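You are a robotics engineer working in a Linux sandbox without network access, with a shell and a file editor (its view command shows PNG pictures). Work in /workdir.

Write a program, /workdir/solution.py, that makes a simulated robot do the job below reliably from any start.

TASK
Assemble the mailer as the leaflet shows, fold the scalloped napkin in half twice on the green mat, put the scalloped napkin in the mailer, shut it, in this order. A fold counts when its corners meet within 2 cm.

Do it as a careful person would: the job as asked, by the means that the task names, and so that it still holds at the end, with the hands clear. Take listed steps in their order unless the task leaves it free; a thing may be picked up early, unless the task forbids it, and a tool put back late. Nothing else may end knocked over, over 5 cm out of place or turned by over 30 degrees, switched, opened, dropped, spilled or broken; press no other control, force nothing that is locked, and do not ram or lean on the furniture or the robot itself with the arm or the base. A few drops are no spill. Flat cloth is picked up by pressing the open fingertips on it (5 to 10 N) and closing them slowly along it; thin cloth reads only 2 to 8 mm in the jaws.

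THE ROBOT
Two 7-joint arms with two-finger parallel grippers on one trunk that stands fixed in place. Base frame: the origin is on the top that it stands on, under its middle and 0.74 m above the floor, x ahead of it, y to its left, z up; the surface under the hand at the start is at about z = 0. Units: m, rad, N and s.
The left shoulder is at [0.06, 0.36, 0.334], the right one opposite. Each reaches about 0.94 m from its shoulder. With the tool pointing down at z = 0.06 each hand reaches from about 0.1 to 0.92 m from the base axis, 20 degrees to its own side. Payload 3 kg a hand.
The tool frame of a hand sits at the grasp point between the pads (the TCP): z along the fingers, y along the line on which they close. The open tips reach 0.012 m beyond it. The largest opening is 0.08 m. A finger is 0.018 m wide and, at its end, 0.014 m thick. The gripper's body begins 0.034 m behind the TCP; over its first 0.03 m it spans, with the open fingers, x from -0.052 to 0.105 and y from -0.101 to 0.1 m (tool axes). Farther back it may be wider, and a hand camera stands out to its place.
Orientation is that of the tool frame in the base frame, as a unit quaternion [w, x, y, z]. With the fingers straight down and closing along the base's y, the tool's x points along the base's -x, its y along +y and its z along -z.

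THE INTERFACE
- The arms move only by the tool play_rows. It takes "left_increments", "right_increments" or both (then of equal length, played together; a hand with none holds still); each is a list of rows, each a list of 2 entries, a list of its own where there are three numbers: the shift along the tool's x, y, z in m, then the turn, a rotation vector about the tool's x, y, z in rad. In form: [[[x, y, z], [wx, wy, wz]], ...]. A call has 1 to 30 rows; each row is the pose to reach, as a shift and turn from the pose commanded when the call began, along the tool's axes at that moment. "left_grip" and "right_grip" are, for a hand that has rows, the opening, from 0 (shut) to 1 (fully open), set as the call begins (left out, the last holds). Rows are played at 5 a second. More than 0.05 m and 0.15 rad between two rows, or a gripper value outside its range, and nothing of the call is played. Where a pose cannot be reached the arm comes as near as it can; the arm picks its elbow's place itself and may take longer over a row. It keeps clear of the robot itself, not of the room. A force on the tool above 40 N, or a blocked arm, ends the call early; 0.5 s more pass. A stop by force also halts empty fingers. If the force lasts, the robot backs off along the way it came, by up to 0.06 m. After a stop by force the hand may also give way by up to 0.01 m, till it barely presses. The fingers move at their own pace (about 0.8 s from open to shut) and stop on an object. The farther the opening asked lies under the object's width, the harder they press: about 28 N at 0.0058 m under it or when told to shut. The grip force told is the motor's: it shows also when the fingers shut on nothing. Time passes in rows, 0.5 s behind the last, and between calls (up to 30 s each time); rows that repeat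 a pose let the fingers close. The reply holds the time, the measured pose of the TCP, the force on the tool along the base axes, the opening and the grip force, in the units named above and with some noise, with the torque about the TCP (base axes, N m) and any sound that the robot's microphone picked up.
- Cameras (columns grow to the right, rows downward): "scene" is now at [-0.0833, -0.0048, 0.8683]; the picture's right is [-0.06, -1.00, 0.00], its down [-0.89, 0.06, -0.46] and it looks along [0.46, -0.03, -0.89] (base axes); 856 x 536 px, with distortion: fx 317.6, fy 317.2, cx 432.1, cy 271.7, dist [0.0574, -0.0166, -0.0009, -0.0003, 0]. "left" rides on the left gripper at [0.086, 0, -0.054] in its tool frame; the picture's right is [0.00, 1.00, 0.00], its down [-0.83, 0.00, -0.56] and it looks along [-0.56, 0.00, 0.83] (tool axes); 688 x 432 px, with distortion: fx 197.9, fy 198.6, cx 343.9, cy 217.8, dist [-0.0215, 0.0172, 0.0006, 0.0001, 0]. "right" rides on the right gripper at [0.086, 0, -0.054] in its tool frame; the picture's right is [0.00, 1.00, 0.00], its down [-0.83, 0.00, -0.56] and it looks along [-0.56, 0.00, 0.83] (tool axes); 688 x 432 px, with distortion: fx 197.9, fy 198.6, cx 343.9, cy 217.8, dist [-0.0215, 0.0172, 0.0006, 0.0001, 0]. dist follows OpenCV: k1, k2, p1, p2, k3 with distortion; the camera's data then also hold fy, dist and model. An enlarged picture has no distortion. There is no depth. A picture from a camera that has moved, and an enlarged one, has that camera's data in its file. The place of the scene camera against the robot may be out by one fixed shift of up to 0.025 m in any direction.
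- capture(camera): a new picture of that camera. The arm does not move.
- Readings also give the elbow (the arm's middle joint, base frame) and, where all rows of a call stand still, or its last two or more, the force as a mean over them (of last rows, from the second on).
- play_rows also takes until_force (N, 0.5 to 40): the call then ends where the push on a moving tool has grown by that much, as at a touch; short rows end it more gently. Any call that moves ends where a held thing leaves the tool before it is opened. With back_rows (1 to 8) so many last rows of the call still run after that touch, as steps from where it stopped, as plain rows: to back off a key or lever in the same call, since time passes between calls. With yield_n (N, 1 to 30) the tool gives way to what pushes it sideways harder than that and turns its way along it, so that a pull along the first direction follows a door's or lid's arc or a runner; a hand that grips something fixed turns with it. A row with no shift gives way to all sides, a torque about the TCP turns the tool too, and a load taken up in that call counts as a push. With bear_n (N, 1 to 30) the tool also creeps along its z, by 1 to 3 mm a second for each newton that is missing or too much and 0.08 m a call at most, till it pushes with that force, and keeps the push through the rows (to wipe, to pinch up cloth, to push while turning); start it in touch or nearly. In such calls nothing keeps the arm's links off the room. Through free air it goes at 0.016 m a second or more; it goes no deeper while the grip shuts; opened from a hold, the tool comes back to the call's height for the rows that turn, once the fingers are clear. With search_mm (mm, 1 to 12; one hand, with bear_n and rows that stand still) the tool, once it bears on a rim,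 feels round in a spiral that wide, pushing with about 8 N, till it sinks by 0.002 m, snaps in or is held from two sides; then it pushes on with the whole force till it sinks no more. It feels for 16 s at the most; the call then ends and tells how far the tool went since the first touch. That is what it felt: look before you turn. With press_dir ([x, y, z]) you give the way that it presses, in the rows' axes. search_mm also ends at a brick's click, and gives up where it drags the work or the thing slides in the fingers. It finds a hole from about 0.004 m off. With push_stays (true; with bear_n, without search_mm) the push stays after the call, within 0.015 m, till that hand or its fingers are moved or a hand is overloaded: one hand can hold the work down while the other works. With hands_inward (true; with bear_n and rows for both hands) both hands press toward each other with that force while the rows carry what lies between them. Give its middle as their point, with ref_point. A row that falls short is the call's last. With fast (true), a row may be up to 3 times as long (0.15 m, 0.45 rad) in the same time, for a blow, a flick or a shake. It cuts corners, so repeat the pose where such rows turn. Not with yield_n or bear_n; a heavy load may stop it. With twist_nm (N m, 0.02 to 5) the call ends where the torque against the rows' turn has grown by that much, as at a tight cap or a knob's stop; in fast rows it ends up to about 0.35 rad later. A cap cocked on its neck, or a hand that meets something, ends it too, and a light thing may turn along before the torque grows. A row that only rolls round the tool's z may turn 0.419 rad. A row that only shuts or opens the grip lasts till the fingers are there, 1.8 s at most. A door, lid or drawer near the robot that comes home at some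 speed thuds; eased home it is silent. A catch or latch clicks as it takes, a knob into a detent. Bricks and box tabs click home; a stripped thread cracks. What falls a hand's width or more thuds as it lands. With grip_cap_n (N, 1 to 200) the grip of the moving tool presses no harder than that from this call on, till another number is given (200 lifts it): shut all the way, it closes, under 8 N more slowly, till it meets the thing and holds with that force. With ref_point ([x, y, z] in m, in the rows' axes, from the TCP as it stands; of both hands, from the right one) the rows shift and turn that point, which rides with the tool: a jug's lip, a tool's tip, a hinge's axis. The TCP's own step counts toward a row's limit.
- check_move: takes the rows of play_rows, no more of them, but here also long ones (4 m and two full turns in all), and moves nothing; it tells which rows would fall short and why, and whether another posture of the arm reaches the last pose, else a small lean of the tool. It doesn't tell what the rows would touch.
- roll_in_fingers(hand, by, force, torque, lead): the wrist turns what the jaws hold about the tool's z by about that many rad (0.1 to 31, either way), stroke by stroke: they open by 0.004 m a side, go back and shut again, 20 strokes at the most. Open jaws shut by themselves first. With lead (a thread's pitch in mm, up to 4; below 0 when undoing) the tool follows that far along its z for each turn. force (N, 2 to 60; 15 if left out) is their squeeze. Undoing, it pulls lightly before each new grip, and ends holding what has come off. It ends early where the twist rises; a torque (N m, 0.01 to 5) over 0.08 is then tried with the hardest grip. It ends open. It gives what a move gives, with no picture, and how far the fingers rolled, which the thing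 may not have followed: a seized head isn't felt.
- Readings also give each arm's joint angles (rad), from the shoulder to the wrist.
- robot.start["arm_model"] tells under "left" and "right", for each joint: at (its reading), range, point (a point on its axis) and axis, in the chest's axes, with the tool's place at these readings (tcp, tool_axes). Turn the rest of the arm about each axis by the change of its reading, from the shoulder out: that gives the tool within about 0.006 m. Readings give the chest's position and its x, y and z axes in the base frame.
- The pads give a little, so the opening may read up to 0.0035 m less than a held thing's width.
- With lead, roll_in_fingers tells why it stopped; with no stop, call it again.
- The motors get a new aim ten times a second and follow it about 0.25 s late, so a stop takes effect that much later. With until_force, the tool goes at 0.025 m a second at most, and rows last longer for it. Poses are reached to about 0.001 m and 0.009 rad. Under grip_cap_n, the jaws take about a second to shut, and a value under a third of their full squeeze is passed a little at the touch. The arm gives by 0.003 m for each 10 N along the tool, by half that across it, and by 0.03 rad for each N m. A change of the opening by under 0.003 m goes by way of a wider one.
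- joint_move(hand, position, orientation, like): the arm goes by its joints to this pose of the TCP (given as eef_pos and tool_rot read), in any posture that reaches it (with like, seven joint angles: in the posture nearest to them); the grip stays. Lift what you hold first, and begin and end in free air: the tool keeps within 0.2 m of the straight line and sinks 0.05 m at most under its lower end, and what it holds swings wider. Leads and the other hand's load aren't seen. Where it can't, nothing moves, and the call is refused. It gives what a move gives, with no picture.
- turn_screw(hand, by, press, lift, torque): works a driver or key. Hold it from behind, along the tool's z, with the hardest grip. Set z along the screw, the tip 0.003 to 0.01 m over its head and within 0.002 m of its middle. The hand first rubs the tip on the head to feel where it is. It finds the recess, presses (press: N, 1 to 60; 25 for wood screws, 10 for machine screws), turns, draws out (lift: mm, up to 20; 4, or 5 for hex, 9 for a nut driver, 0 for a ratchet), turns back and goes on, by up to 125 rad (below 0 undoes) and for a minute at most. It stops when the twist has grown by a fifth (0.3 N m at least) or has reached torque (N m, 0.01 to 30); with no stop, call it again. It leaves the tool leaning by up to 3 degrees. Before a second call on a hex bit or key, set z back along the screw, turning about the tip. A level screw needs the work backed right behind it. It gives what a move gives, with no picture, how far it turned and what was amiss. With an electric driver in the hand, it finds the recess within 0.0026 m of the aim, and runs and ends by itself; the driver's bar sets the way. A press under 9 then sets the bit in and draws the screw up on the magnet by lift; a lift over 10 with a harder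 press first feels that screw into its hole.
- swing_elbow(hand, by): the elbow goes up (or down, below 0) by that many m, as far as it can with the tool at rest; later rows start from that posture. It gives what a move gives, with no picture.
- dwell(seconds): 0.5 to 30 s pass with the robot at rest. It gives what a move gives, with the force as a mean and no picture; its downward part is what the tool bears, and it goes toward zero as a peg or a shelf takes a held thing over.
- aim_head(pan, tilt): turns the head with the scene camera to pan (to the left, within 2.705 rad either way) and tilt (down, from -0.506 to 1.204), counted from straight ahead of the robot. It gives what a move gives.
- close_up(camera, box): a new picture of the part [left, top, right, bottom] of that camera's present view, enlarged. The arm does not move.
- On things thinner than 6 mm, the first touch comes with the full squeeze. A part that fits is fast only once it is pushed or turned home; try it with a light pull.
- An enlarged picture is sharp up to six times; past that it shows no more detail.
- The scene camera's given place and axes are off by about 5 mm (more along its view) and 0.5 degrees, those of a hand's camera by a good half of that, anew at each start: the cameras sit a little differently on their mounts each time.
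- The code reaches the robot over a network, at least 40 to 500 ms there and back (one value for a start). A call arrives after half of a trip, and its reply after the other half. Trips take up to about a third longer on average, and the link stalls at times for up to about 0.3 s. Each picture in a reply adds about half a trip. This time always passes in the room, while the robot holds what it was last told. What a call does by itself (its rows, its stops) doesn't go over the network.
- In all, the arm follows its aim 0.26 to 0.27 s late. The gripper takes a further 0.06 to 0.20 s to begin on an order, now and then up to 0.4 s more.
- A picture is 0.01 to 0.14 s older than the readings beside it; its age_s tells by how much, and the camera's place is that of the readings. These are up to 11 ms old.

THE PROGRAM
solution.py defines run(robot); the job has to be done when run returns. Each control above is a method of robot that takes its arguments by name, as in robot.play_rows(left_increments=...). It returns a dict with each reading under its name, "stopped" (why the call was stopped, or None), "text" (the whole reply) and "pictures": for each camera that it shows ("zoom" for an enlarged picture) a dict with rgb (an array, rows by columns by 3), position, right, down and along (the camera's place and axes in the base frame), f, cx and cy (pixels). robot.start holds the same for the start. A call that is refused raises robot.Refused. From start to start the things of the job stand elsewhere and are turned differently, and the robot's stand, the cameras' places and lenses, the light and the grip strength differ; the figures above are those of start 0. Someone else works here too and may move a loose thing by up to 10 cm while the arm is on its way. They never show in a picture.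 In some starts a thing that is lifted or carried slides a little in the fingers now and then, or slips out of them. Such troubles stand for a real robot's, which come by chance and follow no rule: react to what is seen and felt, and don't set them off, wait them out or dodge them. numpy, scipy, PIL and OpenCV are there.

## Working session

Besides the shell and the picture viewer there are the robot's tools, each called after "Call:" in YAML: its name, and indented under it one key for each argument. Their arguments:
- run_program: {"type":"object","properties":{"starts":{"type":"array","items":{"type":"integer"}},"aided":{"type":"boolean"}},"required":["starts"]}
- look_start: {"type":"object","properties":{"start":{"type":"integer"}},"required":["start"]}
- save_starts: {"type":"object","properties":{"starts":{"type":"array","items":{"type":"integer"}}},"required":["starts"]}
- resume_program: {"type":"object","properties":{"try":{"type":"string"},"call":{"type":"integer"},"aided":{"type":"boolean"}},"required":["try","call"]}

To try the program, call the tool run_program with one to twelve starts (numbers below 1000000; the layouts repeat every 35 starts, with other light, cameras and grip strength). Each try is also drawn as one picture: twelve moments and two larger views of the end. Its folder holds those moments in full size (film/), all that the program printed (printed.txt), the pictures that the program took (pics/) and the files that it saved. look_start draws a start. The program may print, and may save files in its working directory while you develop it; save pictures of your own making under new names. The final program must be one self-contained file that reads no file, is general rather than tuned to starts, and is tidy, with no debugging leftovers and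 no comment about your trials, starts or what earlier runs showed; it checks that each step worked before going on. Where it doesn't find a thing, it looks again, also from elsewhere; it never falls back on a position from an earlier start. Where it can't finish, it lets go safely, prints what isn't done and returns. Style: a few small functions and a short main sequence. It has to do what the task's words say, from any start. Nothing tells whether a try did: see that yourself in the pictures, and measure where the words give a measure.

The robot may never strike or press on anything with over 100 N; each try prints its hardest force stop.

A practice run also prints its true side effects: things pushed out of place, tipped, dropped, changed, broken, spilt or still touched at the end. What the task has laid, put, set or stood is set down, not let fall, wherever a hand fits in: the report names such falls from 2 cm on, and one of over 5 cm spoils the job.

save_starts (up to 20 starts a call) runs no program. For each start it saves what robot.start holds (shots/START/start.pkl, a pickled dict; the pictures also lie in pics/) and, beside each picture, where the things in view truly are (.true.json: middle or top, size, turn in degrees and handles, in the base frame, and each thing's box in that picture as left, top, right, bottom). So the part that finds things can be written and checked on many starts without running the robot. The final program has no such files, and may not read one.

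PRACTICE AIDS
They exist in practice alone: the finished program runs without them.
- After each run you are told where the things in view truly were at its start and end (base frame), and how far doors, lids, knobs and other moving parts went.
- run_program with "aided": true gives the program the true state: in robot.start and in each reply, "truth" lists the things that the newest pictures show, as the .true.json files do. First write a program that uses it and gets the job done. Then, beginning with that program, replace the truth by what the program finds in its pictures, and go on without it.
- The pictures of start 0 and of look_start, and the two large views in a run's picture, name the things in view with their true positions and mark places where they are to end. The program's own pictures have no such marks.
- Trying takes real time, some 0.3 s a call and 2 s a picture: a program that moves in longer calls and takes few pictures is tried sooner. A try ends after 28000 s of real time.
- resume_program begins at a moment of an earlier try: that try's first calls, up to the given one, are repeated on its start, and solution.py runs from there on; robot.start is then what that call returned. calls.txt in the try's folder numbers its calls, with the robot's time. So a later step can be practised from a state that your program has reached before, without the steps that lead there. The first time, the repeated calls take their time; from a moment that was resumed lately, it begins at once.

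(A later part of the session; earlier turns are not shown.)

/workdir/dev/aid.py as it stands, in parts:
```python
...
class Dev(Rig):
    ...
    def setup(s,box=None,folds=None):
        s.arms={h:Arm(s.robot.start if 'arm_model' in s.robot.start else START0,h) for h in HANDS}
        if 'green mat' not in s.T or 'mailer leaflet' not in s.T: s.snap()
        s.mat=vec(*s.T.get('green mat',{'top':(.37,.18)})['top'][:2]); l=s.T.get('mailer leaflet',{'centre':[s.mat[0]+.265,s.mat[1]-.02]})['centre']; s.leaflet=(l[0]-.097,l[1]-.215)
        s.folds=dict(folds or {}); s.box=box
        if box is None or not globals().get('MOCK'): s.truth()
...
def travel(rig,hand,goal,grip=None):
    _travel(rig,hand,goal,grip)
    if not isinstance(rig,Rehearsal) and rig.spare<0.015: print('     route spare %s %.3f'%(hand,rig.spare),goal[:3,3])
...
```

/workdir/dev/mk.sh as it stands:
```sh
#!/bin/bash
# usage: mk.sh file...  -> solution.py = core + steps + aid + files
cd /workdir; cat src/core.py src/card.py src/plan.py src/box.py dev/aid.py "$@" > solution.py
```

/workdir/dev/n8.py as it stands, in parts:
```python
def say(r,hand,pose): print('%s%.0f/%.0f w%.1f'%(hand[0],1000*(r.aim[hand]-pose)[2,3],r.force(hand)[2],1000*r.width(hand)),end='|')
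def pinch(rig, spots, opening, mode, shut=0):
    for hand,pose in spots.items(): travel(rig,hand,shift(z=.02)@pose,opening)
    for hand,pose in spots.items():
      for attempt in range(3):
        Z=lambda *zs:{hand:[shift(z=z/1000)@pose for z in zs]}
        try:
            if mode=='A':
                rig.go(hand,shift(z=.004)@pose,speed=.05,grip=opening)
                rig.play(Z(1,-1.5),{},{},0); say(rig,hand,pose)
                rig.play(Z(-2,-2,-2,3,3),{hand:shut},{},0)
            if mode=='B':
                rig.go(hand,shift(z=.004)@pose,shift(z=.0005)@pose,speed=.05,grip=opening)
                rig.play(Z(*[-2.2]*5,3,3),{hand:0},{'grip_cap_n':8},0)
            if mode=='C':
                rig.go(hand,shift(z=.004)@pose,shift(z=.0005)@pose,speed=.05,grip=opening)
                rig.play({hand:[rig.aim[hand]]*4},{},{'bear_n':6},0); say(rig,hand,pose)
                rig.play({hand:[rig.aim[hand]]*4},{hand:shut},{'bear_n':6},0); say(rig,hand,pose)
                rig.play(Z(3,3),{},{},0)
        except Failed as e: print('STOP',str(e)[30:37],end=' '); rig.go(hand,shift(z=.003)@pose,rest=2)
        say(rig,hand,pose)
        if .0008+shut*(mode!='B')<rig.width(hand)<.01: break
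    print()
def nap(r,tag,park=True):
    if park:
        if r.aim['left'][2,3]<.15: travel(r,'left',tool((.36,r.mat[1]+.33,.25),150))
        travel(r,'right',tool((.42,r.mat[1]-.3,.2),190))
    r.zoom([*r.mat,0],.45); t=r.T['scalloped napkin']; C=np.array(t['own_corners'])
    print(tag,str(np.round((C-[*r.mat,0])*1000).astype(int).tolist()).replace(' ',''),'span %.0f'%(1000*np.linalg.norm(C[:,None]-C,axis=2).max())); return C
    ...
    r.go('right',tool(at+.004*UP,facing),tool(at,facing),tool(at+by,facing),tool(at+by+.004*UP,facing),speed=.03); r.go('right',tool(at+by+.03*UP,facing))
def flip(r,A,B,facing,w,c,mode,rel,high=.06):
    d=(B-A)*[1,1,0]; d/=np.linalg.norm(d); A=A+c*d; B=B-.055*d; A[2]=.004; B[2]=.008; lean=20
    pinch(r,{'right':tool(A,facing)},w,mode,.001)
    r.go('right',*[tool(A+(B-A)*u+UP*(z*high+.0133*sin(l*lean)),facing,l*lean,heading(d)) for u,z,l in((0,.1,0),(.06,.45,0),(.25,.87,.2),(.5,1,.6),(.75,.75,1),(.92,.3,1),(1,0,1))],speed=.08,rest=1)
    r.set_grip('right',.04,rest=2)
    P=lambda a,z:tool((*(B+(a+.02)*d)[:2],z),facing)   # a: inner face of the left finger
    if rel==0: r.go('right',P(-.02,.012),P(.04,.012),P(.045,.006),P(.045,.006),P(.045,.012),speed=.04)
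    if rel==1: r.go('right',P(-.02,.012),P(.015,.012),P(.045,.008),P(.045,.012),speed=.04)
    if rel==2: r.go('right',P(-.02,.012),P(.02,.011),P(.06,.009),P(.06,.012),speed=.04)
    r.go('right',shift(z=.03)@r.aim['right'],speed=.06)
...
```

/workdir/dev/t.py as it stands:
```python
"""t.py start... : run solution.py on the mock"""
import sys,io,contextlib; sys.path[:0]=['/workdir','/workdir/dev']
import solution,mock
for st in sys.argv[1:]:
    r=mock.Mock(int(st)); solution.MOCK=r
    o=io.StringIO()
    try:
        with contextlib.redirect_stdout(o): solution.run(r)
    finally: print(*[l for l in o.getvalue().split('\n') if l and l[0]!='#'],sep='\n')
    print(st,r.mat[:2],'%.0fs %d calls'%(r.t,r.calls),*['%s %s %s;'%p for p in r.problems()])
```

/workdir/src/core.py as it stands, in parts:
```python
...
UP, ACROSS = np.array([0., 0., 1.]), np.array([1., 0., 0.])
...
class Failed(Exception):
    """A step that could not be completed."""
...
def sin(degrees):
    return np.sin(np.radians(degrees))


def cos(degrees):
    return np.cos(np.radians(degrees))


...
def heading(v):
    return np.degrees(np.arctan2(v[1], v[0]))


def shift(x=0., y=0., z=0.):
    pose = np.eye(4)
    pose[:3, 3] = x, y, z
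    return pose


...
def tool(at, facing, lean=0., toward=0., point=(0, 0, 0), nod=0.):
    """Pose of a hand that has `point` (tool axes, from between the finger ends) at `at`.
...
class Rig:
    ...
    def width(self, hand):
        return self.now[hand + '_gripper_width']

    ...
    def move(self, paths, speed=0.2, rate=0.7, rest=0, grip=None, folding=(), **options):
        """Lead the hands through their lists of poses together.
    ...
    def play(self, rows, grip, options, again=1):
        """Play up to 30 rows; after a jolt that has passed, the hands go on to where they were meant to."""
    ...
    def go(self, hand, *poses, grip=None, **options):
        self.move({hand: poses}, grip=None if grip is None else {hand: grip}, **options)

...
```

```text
fold1 [[-30,-66,4],[103,-130,4],[110,-135,4],[115,72,4]] span 207
tidy1 [[-64,-189,1],[32,-133,4],[49,-138,4],[-32,-61,4]] span 132
     route spare right 0.013 [ 0.2293 -0.125   0.0364]
r-1/6 w49.4|r3/-1 w4.0|
fold2 [[-31,-183,1],[59,-124,4],[105,-164,4],[-29,-70,4]] span 164

start 21: the program ran to its end; ended at 83 s after 45 calls; force stops 0; side effects: none; picture: runs/059_start21/film.png
truly, at the start (base frame, m): mailer middle [0.24, -0.337, 0.002], turned 161.0 degrees; scalloped napkin middle [0.366, 0.079, 0.003], its own corners [[0.237, 0.201, 0.004], [0.243, -0.044, 0.004], [0.49, -0.039, 0.004], [0.484, 0.205, 0.004]], 100% lying open; green mat top [0.37, 0.08, 0.003], turned -90.0 degrees; mailer inside top [0.238, -0.341, 0.003], turned 161.0 degrees; mailer left back ear middle [0.331, -0.484, 0.002], turned to 0.0 degrees (shut 90.0, open 0.0); mailer left inner wall middle [0.407, -0.394, 0.002], turned to 0.0 degrees (shut 90.0, open 0.0); mailer left wall top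 middle [0.381, -0.386, 0.002], turned to 0.0 degrees (shut 90.0, open 0.0); mailer left outer wall middle [0.355, -0.377, 0.002], turned to 0.0 degrees (shut 90.0, open 0.0); mailer leaflet middle [0.632, 0.108, 0.133], turned -90.0 degrees; mailer left lid wing middle [0.266, -0.584, 0.002], turned to 0.0 degrees (shut 90.0, open 0.0); mailer back wall middle [0.204, -0.442, 0.002], turned to -0.0 degrees (shut 90.0, open 0.0); mailer left front ear middle [0.402, -0.277, 0.002], turned to -0.0 degrees (shut 90.0, open 0.0); mailer lid middle [0.168, -0.545, 0.002], turned to 0.0 degrees (shut 90.0, open 0.0); mailer front wall middle [0.275, -0.233, 0.002], turned to 0.0 degrees (shut 90.0, open 0.0); mailer right outer wall middle [0.124, -0.297, 0.002], turned to 0.0 degrees (shut 90.0, open 0.0); mailer right wall top middle [0.098, -0.289, 0.002], turned to 0.0 degrees (shut 90.0, open 0.0)
truly, at the end (base frame, m): mailer middle [0.24, -0.337, 0.002], turned 161.0 degrees; scalloped napkin middle [0.405, 0.05, 0.007], its own corners [[0.494, 0.116, 0.005], [0.465, -0.025, 0.004], [0.468, -0.022, 0.005], [0.459, -0.005, 0.013]], 35% lying open; green mat top [0.37, 0.08, 0.003], turned -90.0 degrees; mailer inside top [0.238, -0.341, 0.003], turned 161.0 degrees; mailer left front ear middle [0.402, -0.277, 0.002], turned to -0.0 degrees (shut 90.0, open 0.0); round seal middle [0.437, 0.375, 0.05], turned -90.0 degrees; mailer front wall middle [0.275, -0.233, 0.002], turned to 0.0 degrees (shut 90.0, open 0.0); seal block middle [0.465, 0.375, 0.025], turned -90.0 degrees; teal hemmed napkin middle [0.294, 0.386, 0.002], its own corners [[0.229, 0.443, 0.001], [0.228, 0.438, 0.002], [0.233, 0.439, 0.003], [0.234, 0.441, 0.003]], 27% lying open; mailer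 left outer wall middle [0.355, -0.377, 0.002], turned to 0.0 degrees (shut 90.0, open 0.0); mailer left wall top middle [0.381, -0.386, 0.002], turned to 0.0 degrees (shut 90.0, open 0.0); mailer left inner wall middle [0.407, -0.394, 0.002], turned to 0.0 degrees (shut 90.0, open 0.0); purple hemmed napkin middle [0.454, 0.531, 0.002], its own corners [[0.391, 0.591, 0.001], [0.39, 0.585, 0.002], [0.395, 0.586, 0.003], [0.396, 0.588, 0.003]], 27% lying open; green hemmed napkin middle [0.289, 0.546, 0.002], its own corners [[0.231, 0.61, 0.001], [0.229, 0.604, 0.002], [0.234, 0.605, 0.003], [0.235, 0.607, 0.003]], 27% lying open; mailer right front ear middle [0.148, -0.19, 0.002], turned to -0.0 degrees (shut 90.0, open 0.0); mailer left back ear middle [0.331, -0.484, 0.002], turned to 0.0 degrees (shut 90.0, open 0.0)
truly, parts that move: mailer left back ear turns from 90 (shut) to 0 (open) degrees: 0 at the start, 0 to 0 on the way, 0 at the end; mailer left inner wall turns from 90 (shut) to 0 (open) degrees: 0 at the start, 0 to 0 on the way, 0 at the end; mailer left wall top turns from 90 (shut) to 0 (open) degrees: 0 at the start, 0 to 0 on the way, 0 at the end; mailer left outer wall turns from 90 (shut) to 0 (open) degrees: 0 at the start, 0 to 0 on the way, 0 at the end; mailer left lid wing turns from 90 (shut) to 0 (open) degrees: 0 at the start, 0 to 0 on the way, 0 at the end; mailer back wall turns from 90 (shut) to 0 (open) degrees: -0 at the start, -0 to -0 on the way, -0 at the end; mailer left front ear turns from 90 (shut) to 0 (open) degrees: -0 at the start, -0 to -0 on the way, -0 at the end; mailer lid turns from 90 (shut) to 0 (open) degrees: 0 at the start, 0 to 0 on the way, 0 at the end
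variant ('B', 45, 50, 12, 1, 40)
l3/-0 w22.3|l3/0 w20.0|l3/-0 w19.2|r3/-0 w20.1|r3/-1 w19.7|r3/-0 w19.6|
fold1 [[65,136,4],[98,-106,4],[100,-104,5],[58,136,5]] span 245
r3/0 w24.7|r3/-0 w25.0|r3/-0 w24.4|
fold2 [[124,36,5],[95,-105,4],[98,-102,5],[89,-85,13]] span 144

start 25: the program ran to its end; ended at 130 s after 61 calls; force stops 0; side effects: none; picture: runs/059_start25/film.png
truly, at the start (base frame, m): mailer middle [0.304, -0.308, 0.002], turned -160.0 degrees; scalloped napkin middle [0.366, 0.079, 0.003], its own corners [[0.237, 0.201, 0.004], [0.243, -0.044, 0.004], [0.49, -0.039, 0.004], [0.484, 0.205, 0.004]], 100% lying open; green mat top [0.37, 0.08, 0.003], turned -90.0 degrees; mailer inside top [0.305, -0.312, 0.003], turned -160.0 degrees; mailer leaflet middle [0.641, 0.123, 0.133], turned -89.0 degrees; mailer left back ear middle [0.467, -0.365, 0.002], turned to 0.0 degrees (shut 90.0, open 0.0); mailer back wall middle [0.342, -0.412, 0.002], turned to -0.0 degrees (shut 90.0, open 0.0); mailer left outer wall middle [0.419, -0.267, 0.002], turned to 0.0 degrees (shut 90.0, open 0.0); mailer left wall top middle [0.445, -0.257, 0.002], turned to 0.0 degrees (shut 90.0, open 0.0); mailer left inner wall middle [0.47, -0.248, 0.002], turned to 0.0 degrees (shut 90.0, open 0.0); mailer left lid wing middle [0.479, -0.484, 0.002], turned to 0.0 degrees (shut 90.0, open 0.0); mailer lid middle [0.379, -0.515, 0.002], turned to 0.0 degrees (shut 90.0, open 0.0); mailer left front ear middle [0.392, -0.16, 0.002], turned to -0.0 degrees (shut 90.0, open 0.0); mailer front wall middle [0.266, -0.205, 0.002], turned to 0.0 degrees (shut 90.0, open 0.0); mailer right back ear middle [0.215, -0.457, 0.002], turned to 0.0 degrees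 (shut 90.0, open 0.0); mailer right outer wall middle [0.189, -0.35, 0.002], turned to 0.0 degrees (shut 90.0, open 0.0)
truly, at the end (base frame, m): mailer middle [0.304, -0.308, 0.002], turned -160.0 degrees; scalloped napkin middle [0.396, 0.042, 0.009], its own corners [[0.456, -0.02, 0.014], [0.448, -0.007, 0.004], [0.451, -0.012, 0.005], [0.444, -0.031, 0.011]], 24% lying open; green mat top [0.37, 0.08, 0.003], turned -90.0 degrees; mailer inside top [0.305, -0.312, 0.003], turned -160.0 degrees; mailer left wall top middle [0.445, -0.257, 0.002], turned to 0.0 degrees (shut 90.0, open 0.0); mailer left outer wall middle [0.419, -0.267, 0.002], turned to 0.0 degrees (shut 90.0, open 0.0); mailer left inner wall middle [0.47, -0.248, 0.002], turned to 0.0 degrees (shut 90.0, open 0.0); mailer left front ear middle [0.392, -0.16, 0.002], turned to -0.0 degrees (shut 90.0, open 0.0); round seal middle [0.437, 0.375, 0.05], turned -90.0 degrees; mailer left back ear middle [0.467, -0.365, 0.002], turned to 0.0 degrees (shut 90.0, open 0.0); mailer front wall middle [0.266, -0.205, 0.002], turned to 0.0 degrees (shut 90.0, open 0.0); seal block middle [0.465, 0.375, 0.025], turned -90.0 degrees; teal hemmed napkin middle [0.294, 0.386, 0.002], its own corners [[0.229, 0.443, 0.001], [0.228, 0.438, 0.002], [0.233, 0.439, 0.003], [0.234, 0.441, 0.003]], 27% lying open; mailer back wall middle [0.342, -0.412, 0.002], turned to -0.0 degrees (shut 90.0, open 0.0); purple hemmed napkin middle [0.454, 0.531, 0.002], its own corners [[0.391, 0.591, 0.001], [0.39, 0.585, 0.002], [0.395, 0.586, 0.003], [0.396, 0.588, 0.003]], 27% lying open; green hemmed napkin middle [0.289, 0.546, 0.002], its own corners [[0.231, 0.61, 0.001], [0.229, 0.604, 0.002], [0.234, 0.605, 0.003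], [0.235, 0.607, 0.003]], 27% lying open
truly, parts that move: mailer left back ear turns from 90 (shut) to 0 (open) degrees: 0 at the start, 0 to 0 on the way, 0 at the end; mailer back wall turns from 90 (shut) to 0 (open) degrees: -0 at the start, -0 to -0 on the way, -0 at the end; mailer left outer wall turns from 90 (shut) to 0 (open) degrees: 0 at the start, 0 to 0 on the way, 0 at the end; mailer left wall top turns from 90 (shut) to 0 (open) degrees: 0 at the start, 0 to 0 on the way, 0 at the end; mailer left inner wall turns from 90 (shut) to 0 (open) degrees: 0 at the start, 0 to 0 on the way, 0 at the end; mailer left lid wing turns from 90 (shut) to 0 (open) degrees: 0 at the start, 0 to 0 on the way, 0 at the end; mailer lid turns from 90 (shut) to 0 (open) degrees: 0 at the start, 0 to 0 on the way, 0 at the end; mailer left front ear turns from 90 (shut) to 0 (open) degrees: -0 at the start, -0 to -0 on the way, -0 at the end
variant ('C', 40, 50, 12, 2, 30)
l0/3 w40.2|l0/9 w1.9|l3/0 w1.9|r0/8 w40.0|r0/8 w1.9|r3/-0 w1.9|
fold1 [[84,123,4],[81,-120,4],[80,-122,5],[80,123,5]] span 245
r0/6 w50.4|r0/6 w2.4|r3/2 w2.4|
fold2 [[78,-137,15],[81,-122,4],[85,-120,5],[74,-143,7]] span 26
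tidy2 [[85,-119,13],[86,-110,4],[91,-106,5],[80,-127,9]] span 24
r1/6 w30.7|r1/6 w2.0|r3/2 w2.0|
laid [[86,-100,14],[78,-87,4],[81,-92,5],[74,-111,11]] span 25
```

```bash
cd /workdir; python3 - <<'EOF'
s=open('dev/n8.py').read()
a=s.index('def pinch'); b=s.index('def nap')
s=s[:a]+'''def pinch(rig, spots, opening, modes, shut=0):
    for hand,pose in spots.items(): travel(rig,hand,shift(z=.02)@pose,opening)
    for hand,pose in spots.items():
      for mode in modes[hand]:
        Z=lambda *zs:{hand:[shift(z=z/1000)@pose for z in zs]}
        try:
            if mode=='A':
                rig.go(hand,shift(z=.004)@pose,speed=.05,grip=opening)
                rig.play(Z(1,-1.5),{},{},0); say(rig,hand,pose)
                rig.play(Z(-2,-2,-2,3,8),{hand:shut},{},0)
            if mode=='Q':
                rig.go(hand,shift(z=.004)@pose,shift(z=.0005)@pose,speed=.05,grip=opening,rest=1)
                rig.play(Z(-2,-2,-2,3,8),{hand:shut},{},0)
            if mode=='T':
                rig.go(hand,shift(z=.004)@pose,speed=.05,grip=opening)
                rig.play(Z(1,0,-.5),{},{},0); say(rig,hand,pose)
                rig.play(Z(-2,-2,-2,3,8),{hand:shut},{},0)
        except Failed as e: print('STOP',str(e)[30:37],end=' '); rig.go(hand,shift(z=.008)@pose,rest=2)
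        say(rig,hand,pose)
        if .0008+shut<rig.width(hand)<.01: break
      else: raise Failed('pinch')
    print()
'''+s[b:]
a=s.index('def flip')
s=s[:a]+'''def flip(r,A,B,facing,w,c,rel,high=.06):
    d=(B-A)*[1,1,0]; d/=np.linalg.norm(d); A=A+c*d; B=B-.04*d; A[2]=.004; B[2]=.008; lean=20; far=np.cross(UP,d)
    pinch(r,{'right':tool(A,facing)},w,{'right':'AAQ'},.001)
    r.go('right',*[tool(A+(B-A)*u+UP*(z*high+.0133*sin(l*lean)),facing,l*lean,heading(d)) for u,z,l in((0,.15,0),(.06,.45,0),(.25,.87,.2),(.5,1,.6),(.75,.75,1),(.92,.3,1),(1,0,1))],speed=.08,rest=1)
    P=lambda a,z,f=0:tool((*(B+(a+.02)*d+f*far)[:2],z),facing)   # a: inner face of the left finger
    r.go('right',P(-.01,.013),grip=.04,rest=2)
    r.go('right',P(.035,.013),P(.04,.0055),P(.04,.0055),P(.04,.0055),P(.04,.013),speed=.04)
    if rel==1: r.go('right',P(.035,.016,.04),P(.035,.0055,.04),P(.035,.0055,.04),P(.035,.013,.04),speed=.04)
    if rel==2: r.go('right',P(.022,.016,0),P(.022,.005,0),P(.022,.005,0),P(.022,.016,0),P(.022,.016,.035),P(.022,.005,.035),P(.022,.005,.035),P(.022,.013,.035),speed=.04)
    r.go('right',shift(z=.03)@r.aim['right'],speed=.06)
def lay(r,spots,way,L,w):
    r.move({h:[shift(*((L+.01)*(1-sin(u))*way+((L-.003)*cos(u)+.003)*UP))@p for u in range(0,91,15)] for h,p in spots.items()},speed=.06,rest=1)
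    r.move({h:[shift(*(-w/2*way+.003*UP))@r.aim[h]] for h in spots},grip={h:w for h in spots},rest=3)
    r.move({h:[shift(z=.04)@r.aim[h]] for h in spots},speed=.06)
@guarded
def run(robot):
    r=Dev(robot); r.verbose=None; r.setup(); r.show=lambda *a:None; M=globals().get('MOCK')
    key=min(VAR,key=lambda k:abs(k-heading(r.box[:,0])%360))
    mode,w1,o1,w2,c2,rel,w3,o3=V=VAR[key]; print('variant',V)
    C=np.array(r.T['scalloped napkin']['own_corners'])
    get=lambda sx,sy:C[np.argmax((C-C.mean(0))@[sx,sy,0])]
    mid=C.mean(0); mid[2]=.004; far=(get(1,1)+get(1,-1))/2-mid; far[2]=0; far/=np.linalg.norm(far); left=np.cross(UP,far); a=heading(far)
    spots={'left':tool(mid+.085*left,a+90,nod=15,point=(.0085,0,0)),'right':tool(mid-.085*left,a-90,nod=15,point=(.0085,0,0))}
    pinch(r,spots,w1/1000,{'left':mode+'QQQ','right':'AQQQ'}); L=.105
    r.move({h:[shift(*(a*far+z*UP))@p for a,z in[(0,.03),(.3*L,.8*L),(L+.01,L+.03)]] for h,p in spots.items()},speed=.1,rest=4)
    print('w',r.width('left'),r.width('right'))
    lay(r,spots,far,L,o1/1000)
    C=nap(r,'fold1')
    if M: C=np.array([mid+.11*far+s*.122*left for s in(1,-1,-1,1)])
    if np.linalg.norm(C[0]-C[3])>.05: return
    Lc=C[[0,3]].mean(0)-.055*far; Lc+=left*((C[[0,3]]-C[[0,3]].mean(0))@left).min()*.5; Rc=C[[1,2]].mean(0)-.055*far
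    flip(r,Lc,Rc,180+a,w2/1000,c2/1000,rel)
    C=nap(r,'fold2')
    if M: C=np.array([Rc+.06*far]*4)
    if np.linalg.norm(C[0]-C[3])>.04: return
    m=C[[1,2]].mean(0)-.055*far+(.115-.005)*left; m[2]=.004
    P={'right':tool(m,180+a)}
    pinch(r,P,w3/1000,{'right':'AAQ'},.001)
    r.go('right',shift(*(.15*UP-.1*left))@r.aim['right'],speed=.1,rest=2)
    lay(r,{'right':shift(z=.003)@P['right']},-left,.095,o3/1000)
    nap(r,'laid')
VAR={133:('T',36,14,40,9,0,36,14),114:('Q',40,30,40,9,1,36,30),70:('T',40,14,44,10,2,44,14),82:('Q',36,14,44,10,0,44,30),204:('T',36,30,40,9,1,30,14),
 120:('Q',44,20,40,9,2,30,20),250:('T',30,20,44,10,1,50,20),273:('T',40,20,40,9,2,36,20)}
'''
open('dev/n9.py','w').write(s)
EOF
dev/mk.sh dev/n9.py; python3 dev/t.py 2 | tail -1 | cut -c1-200
```

```text
2 [0.37 0.18] 96s 45 calls lay:1 r leaflet 0.017;
```

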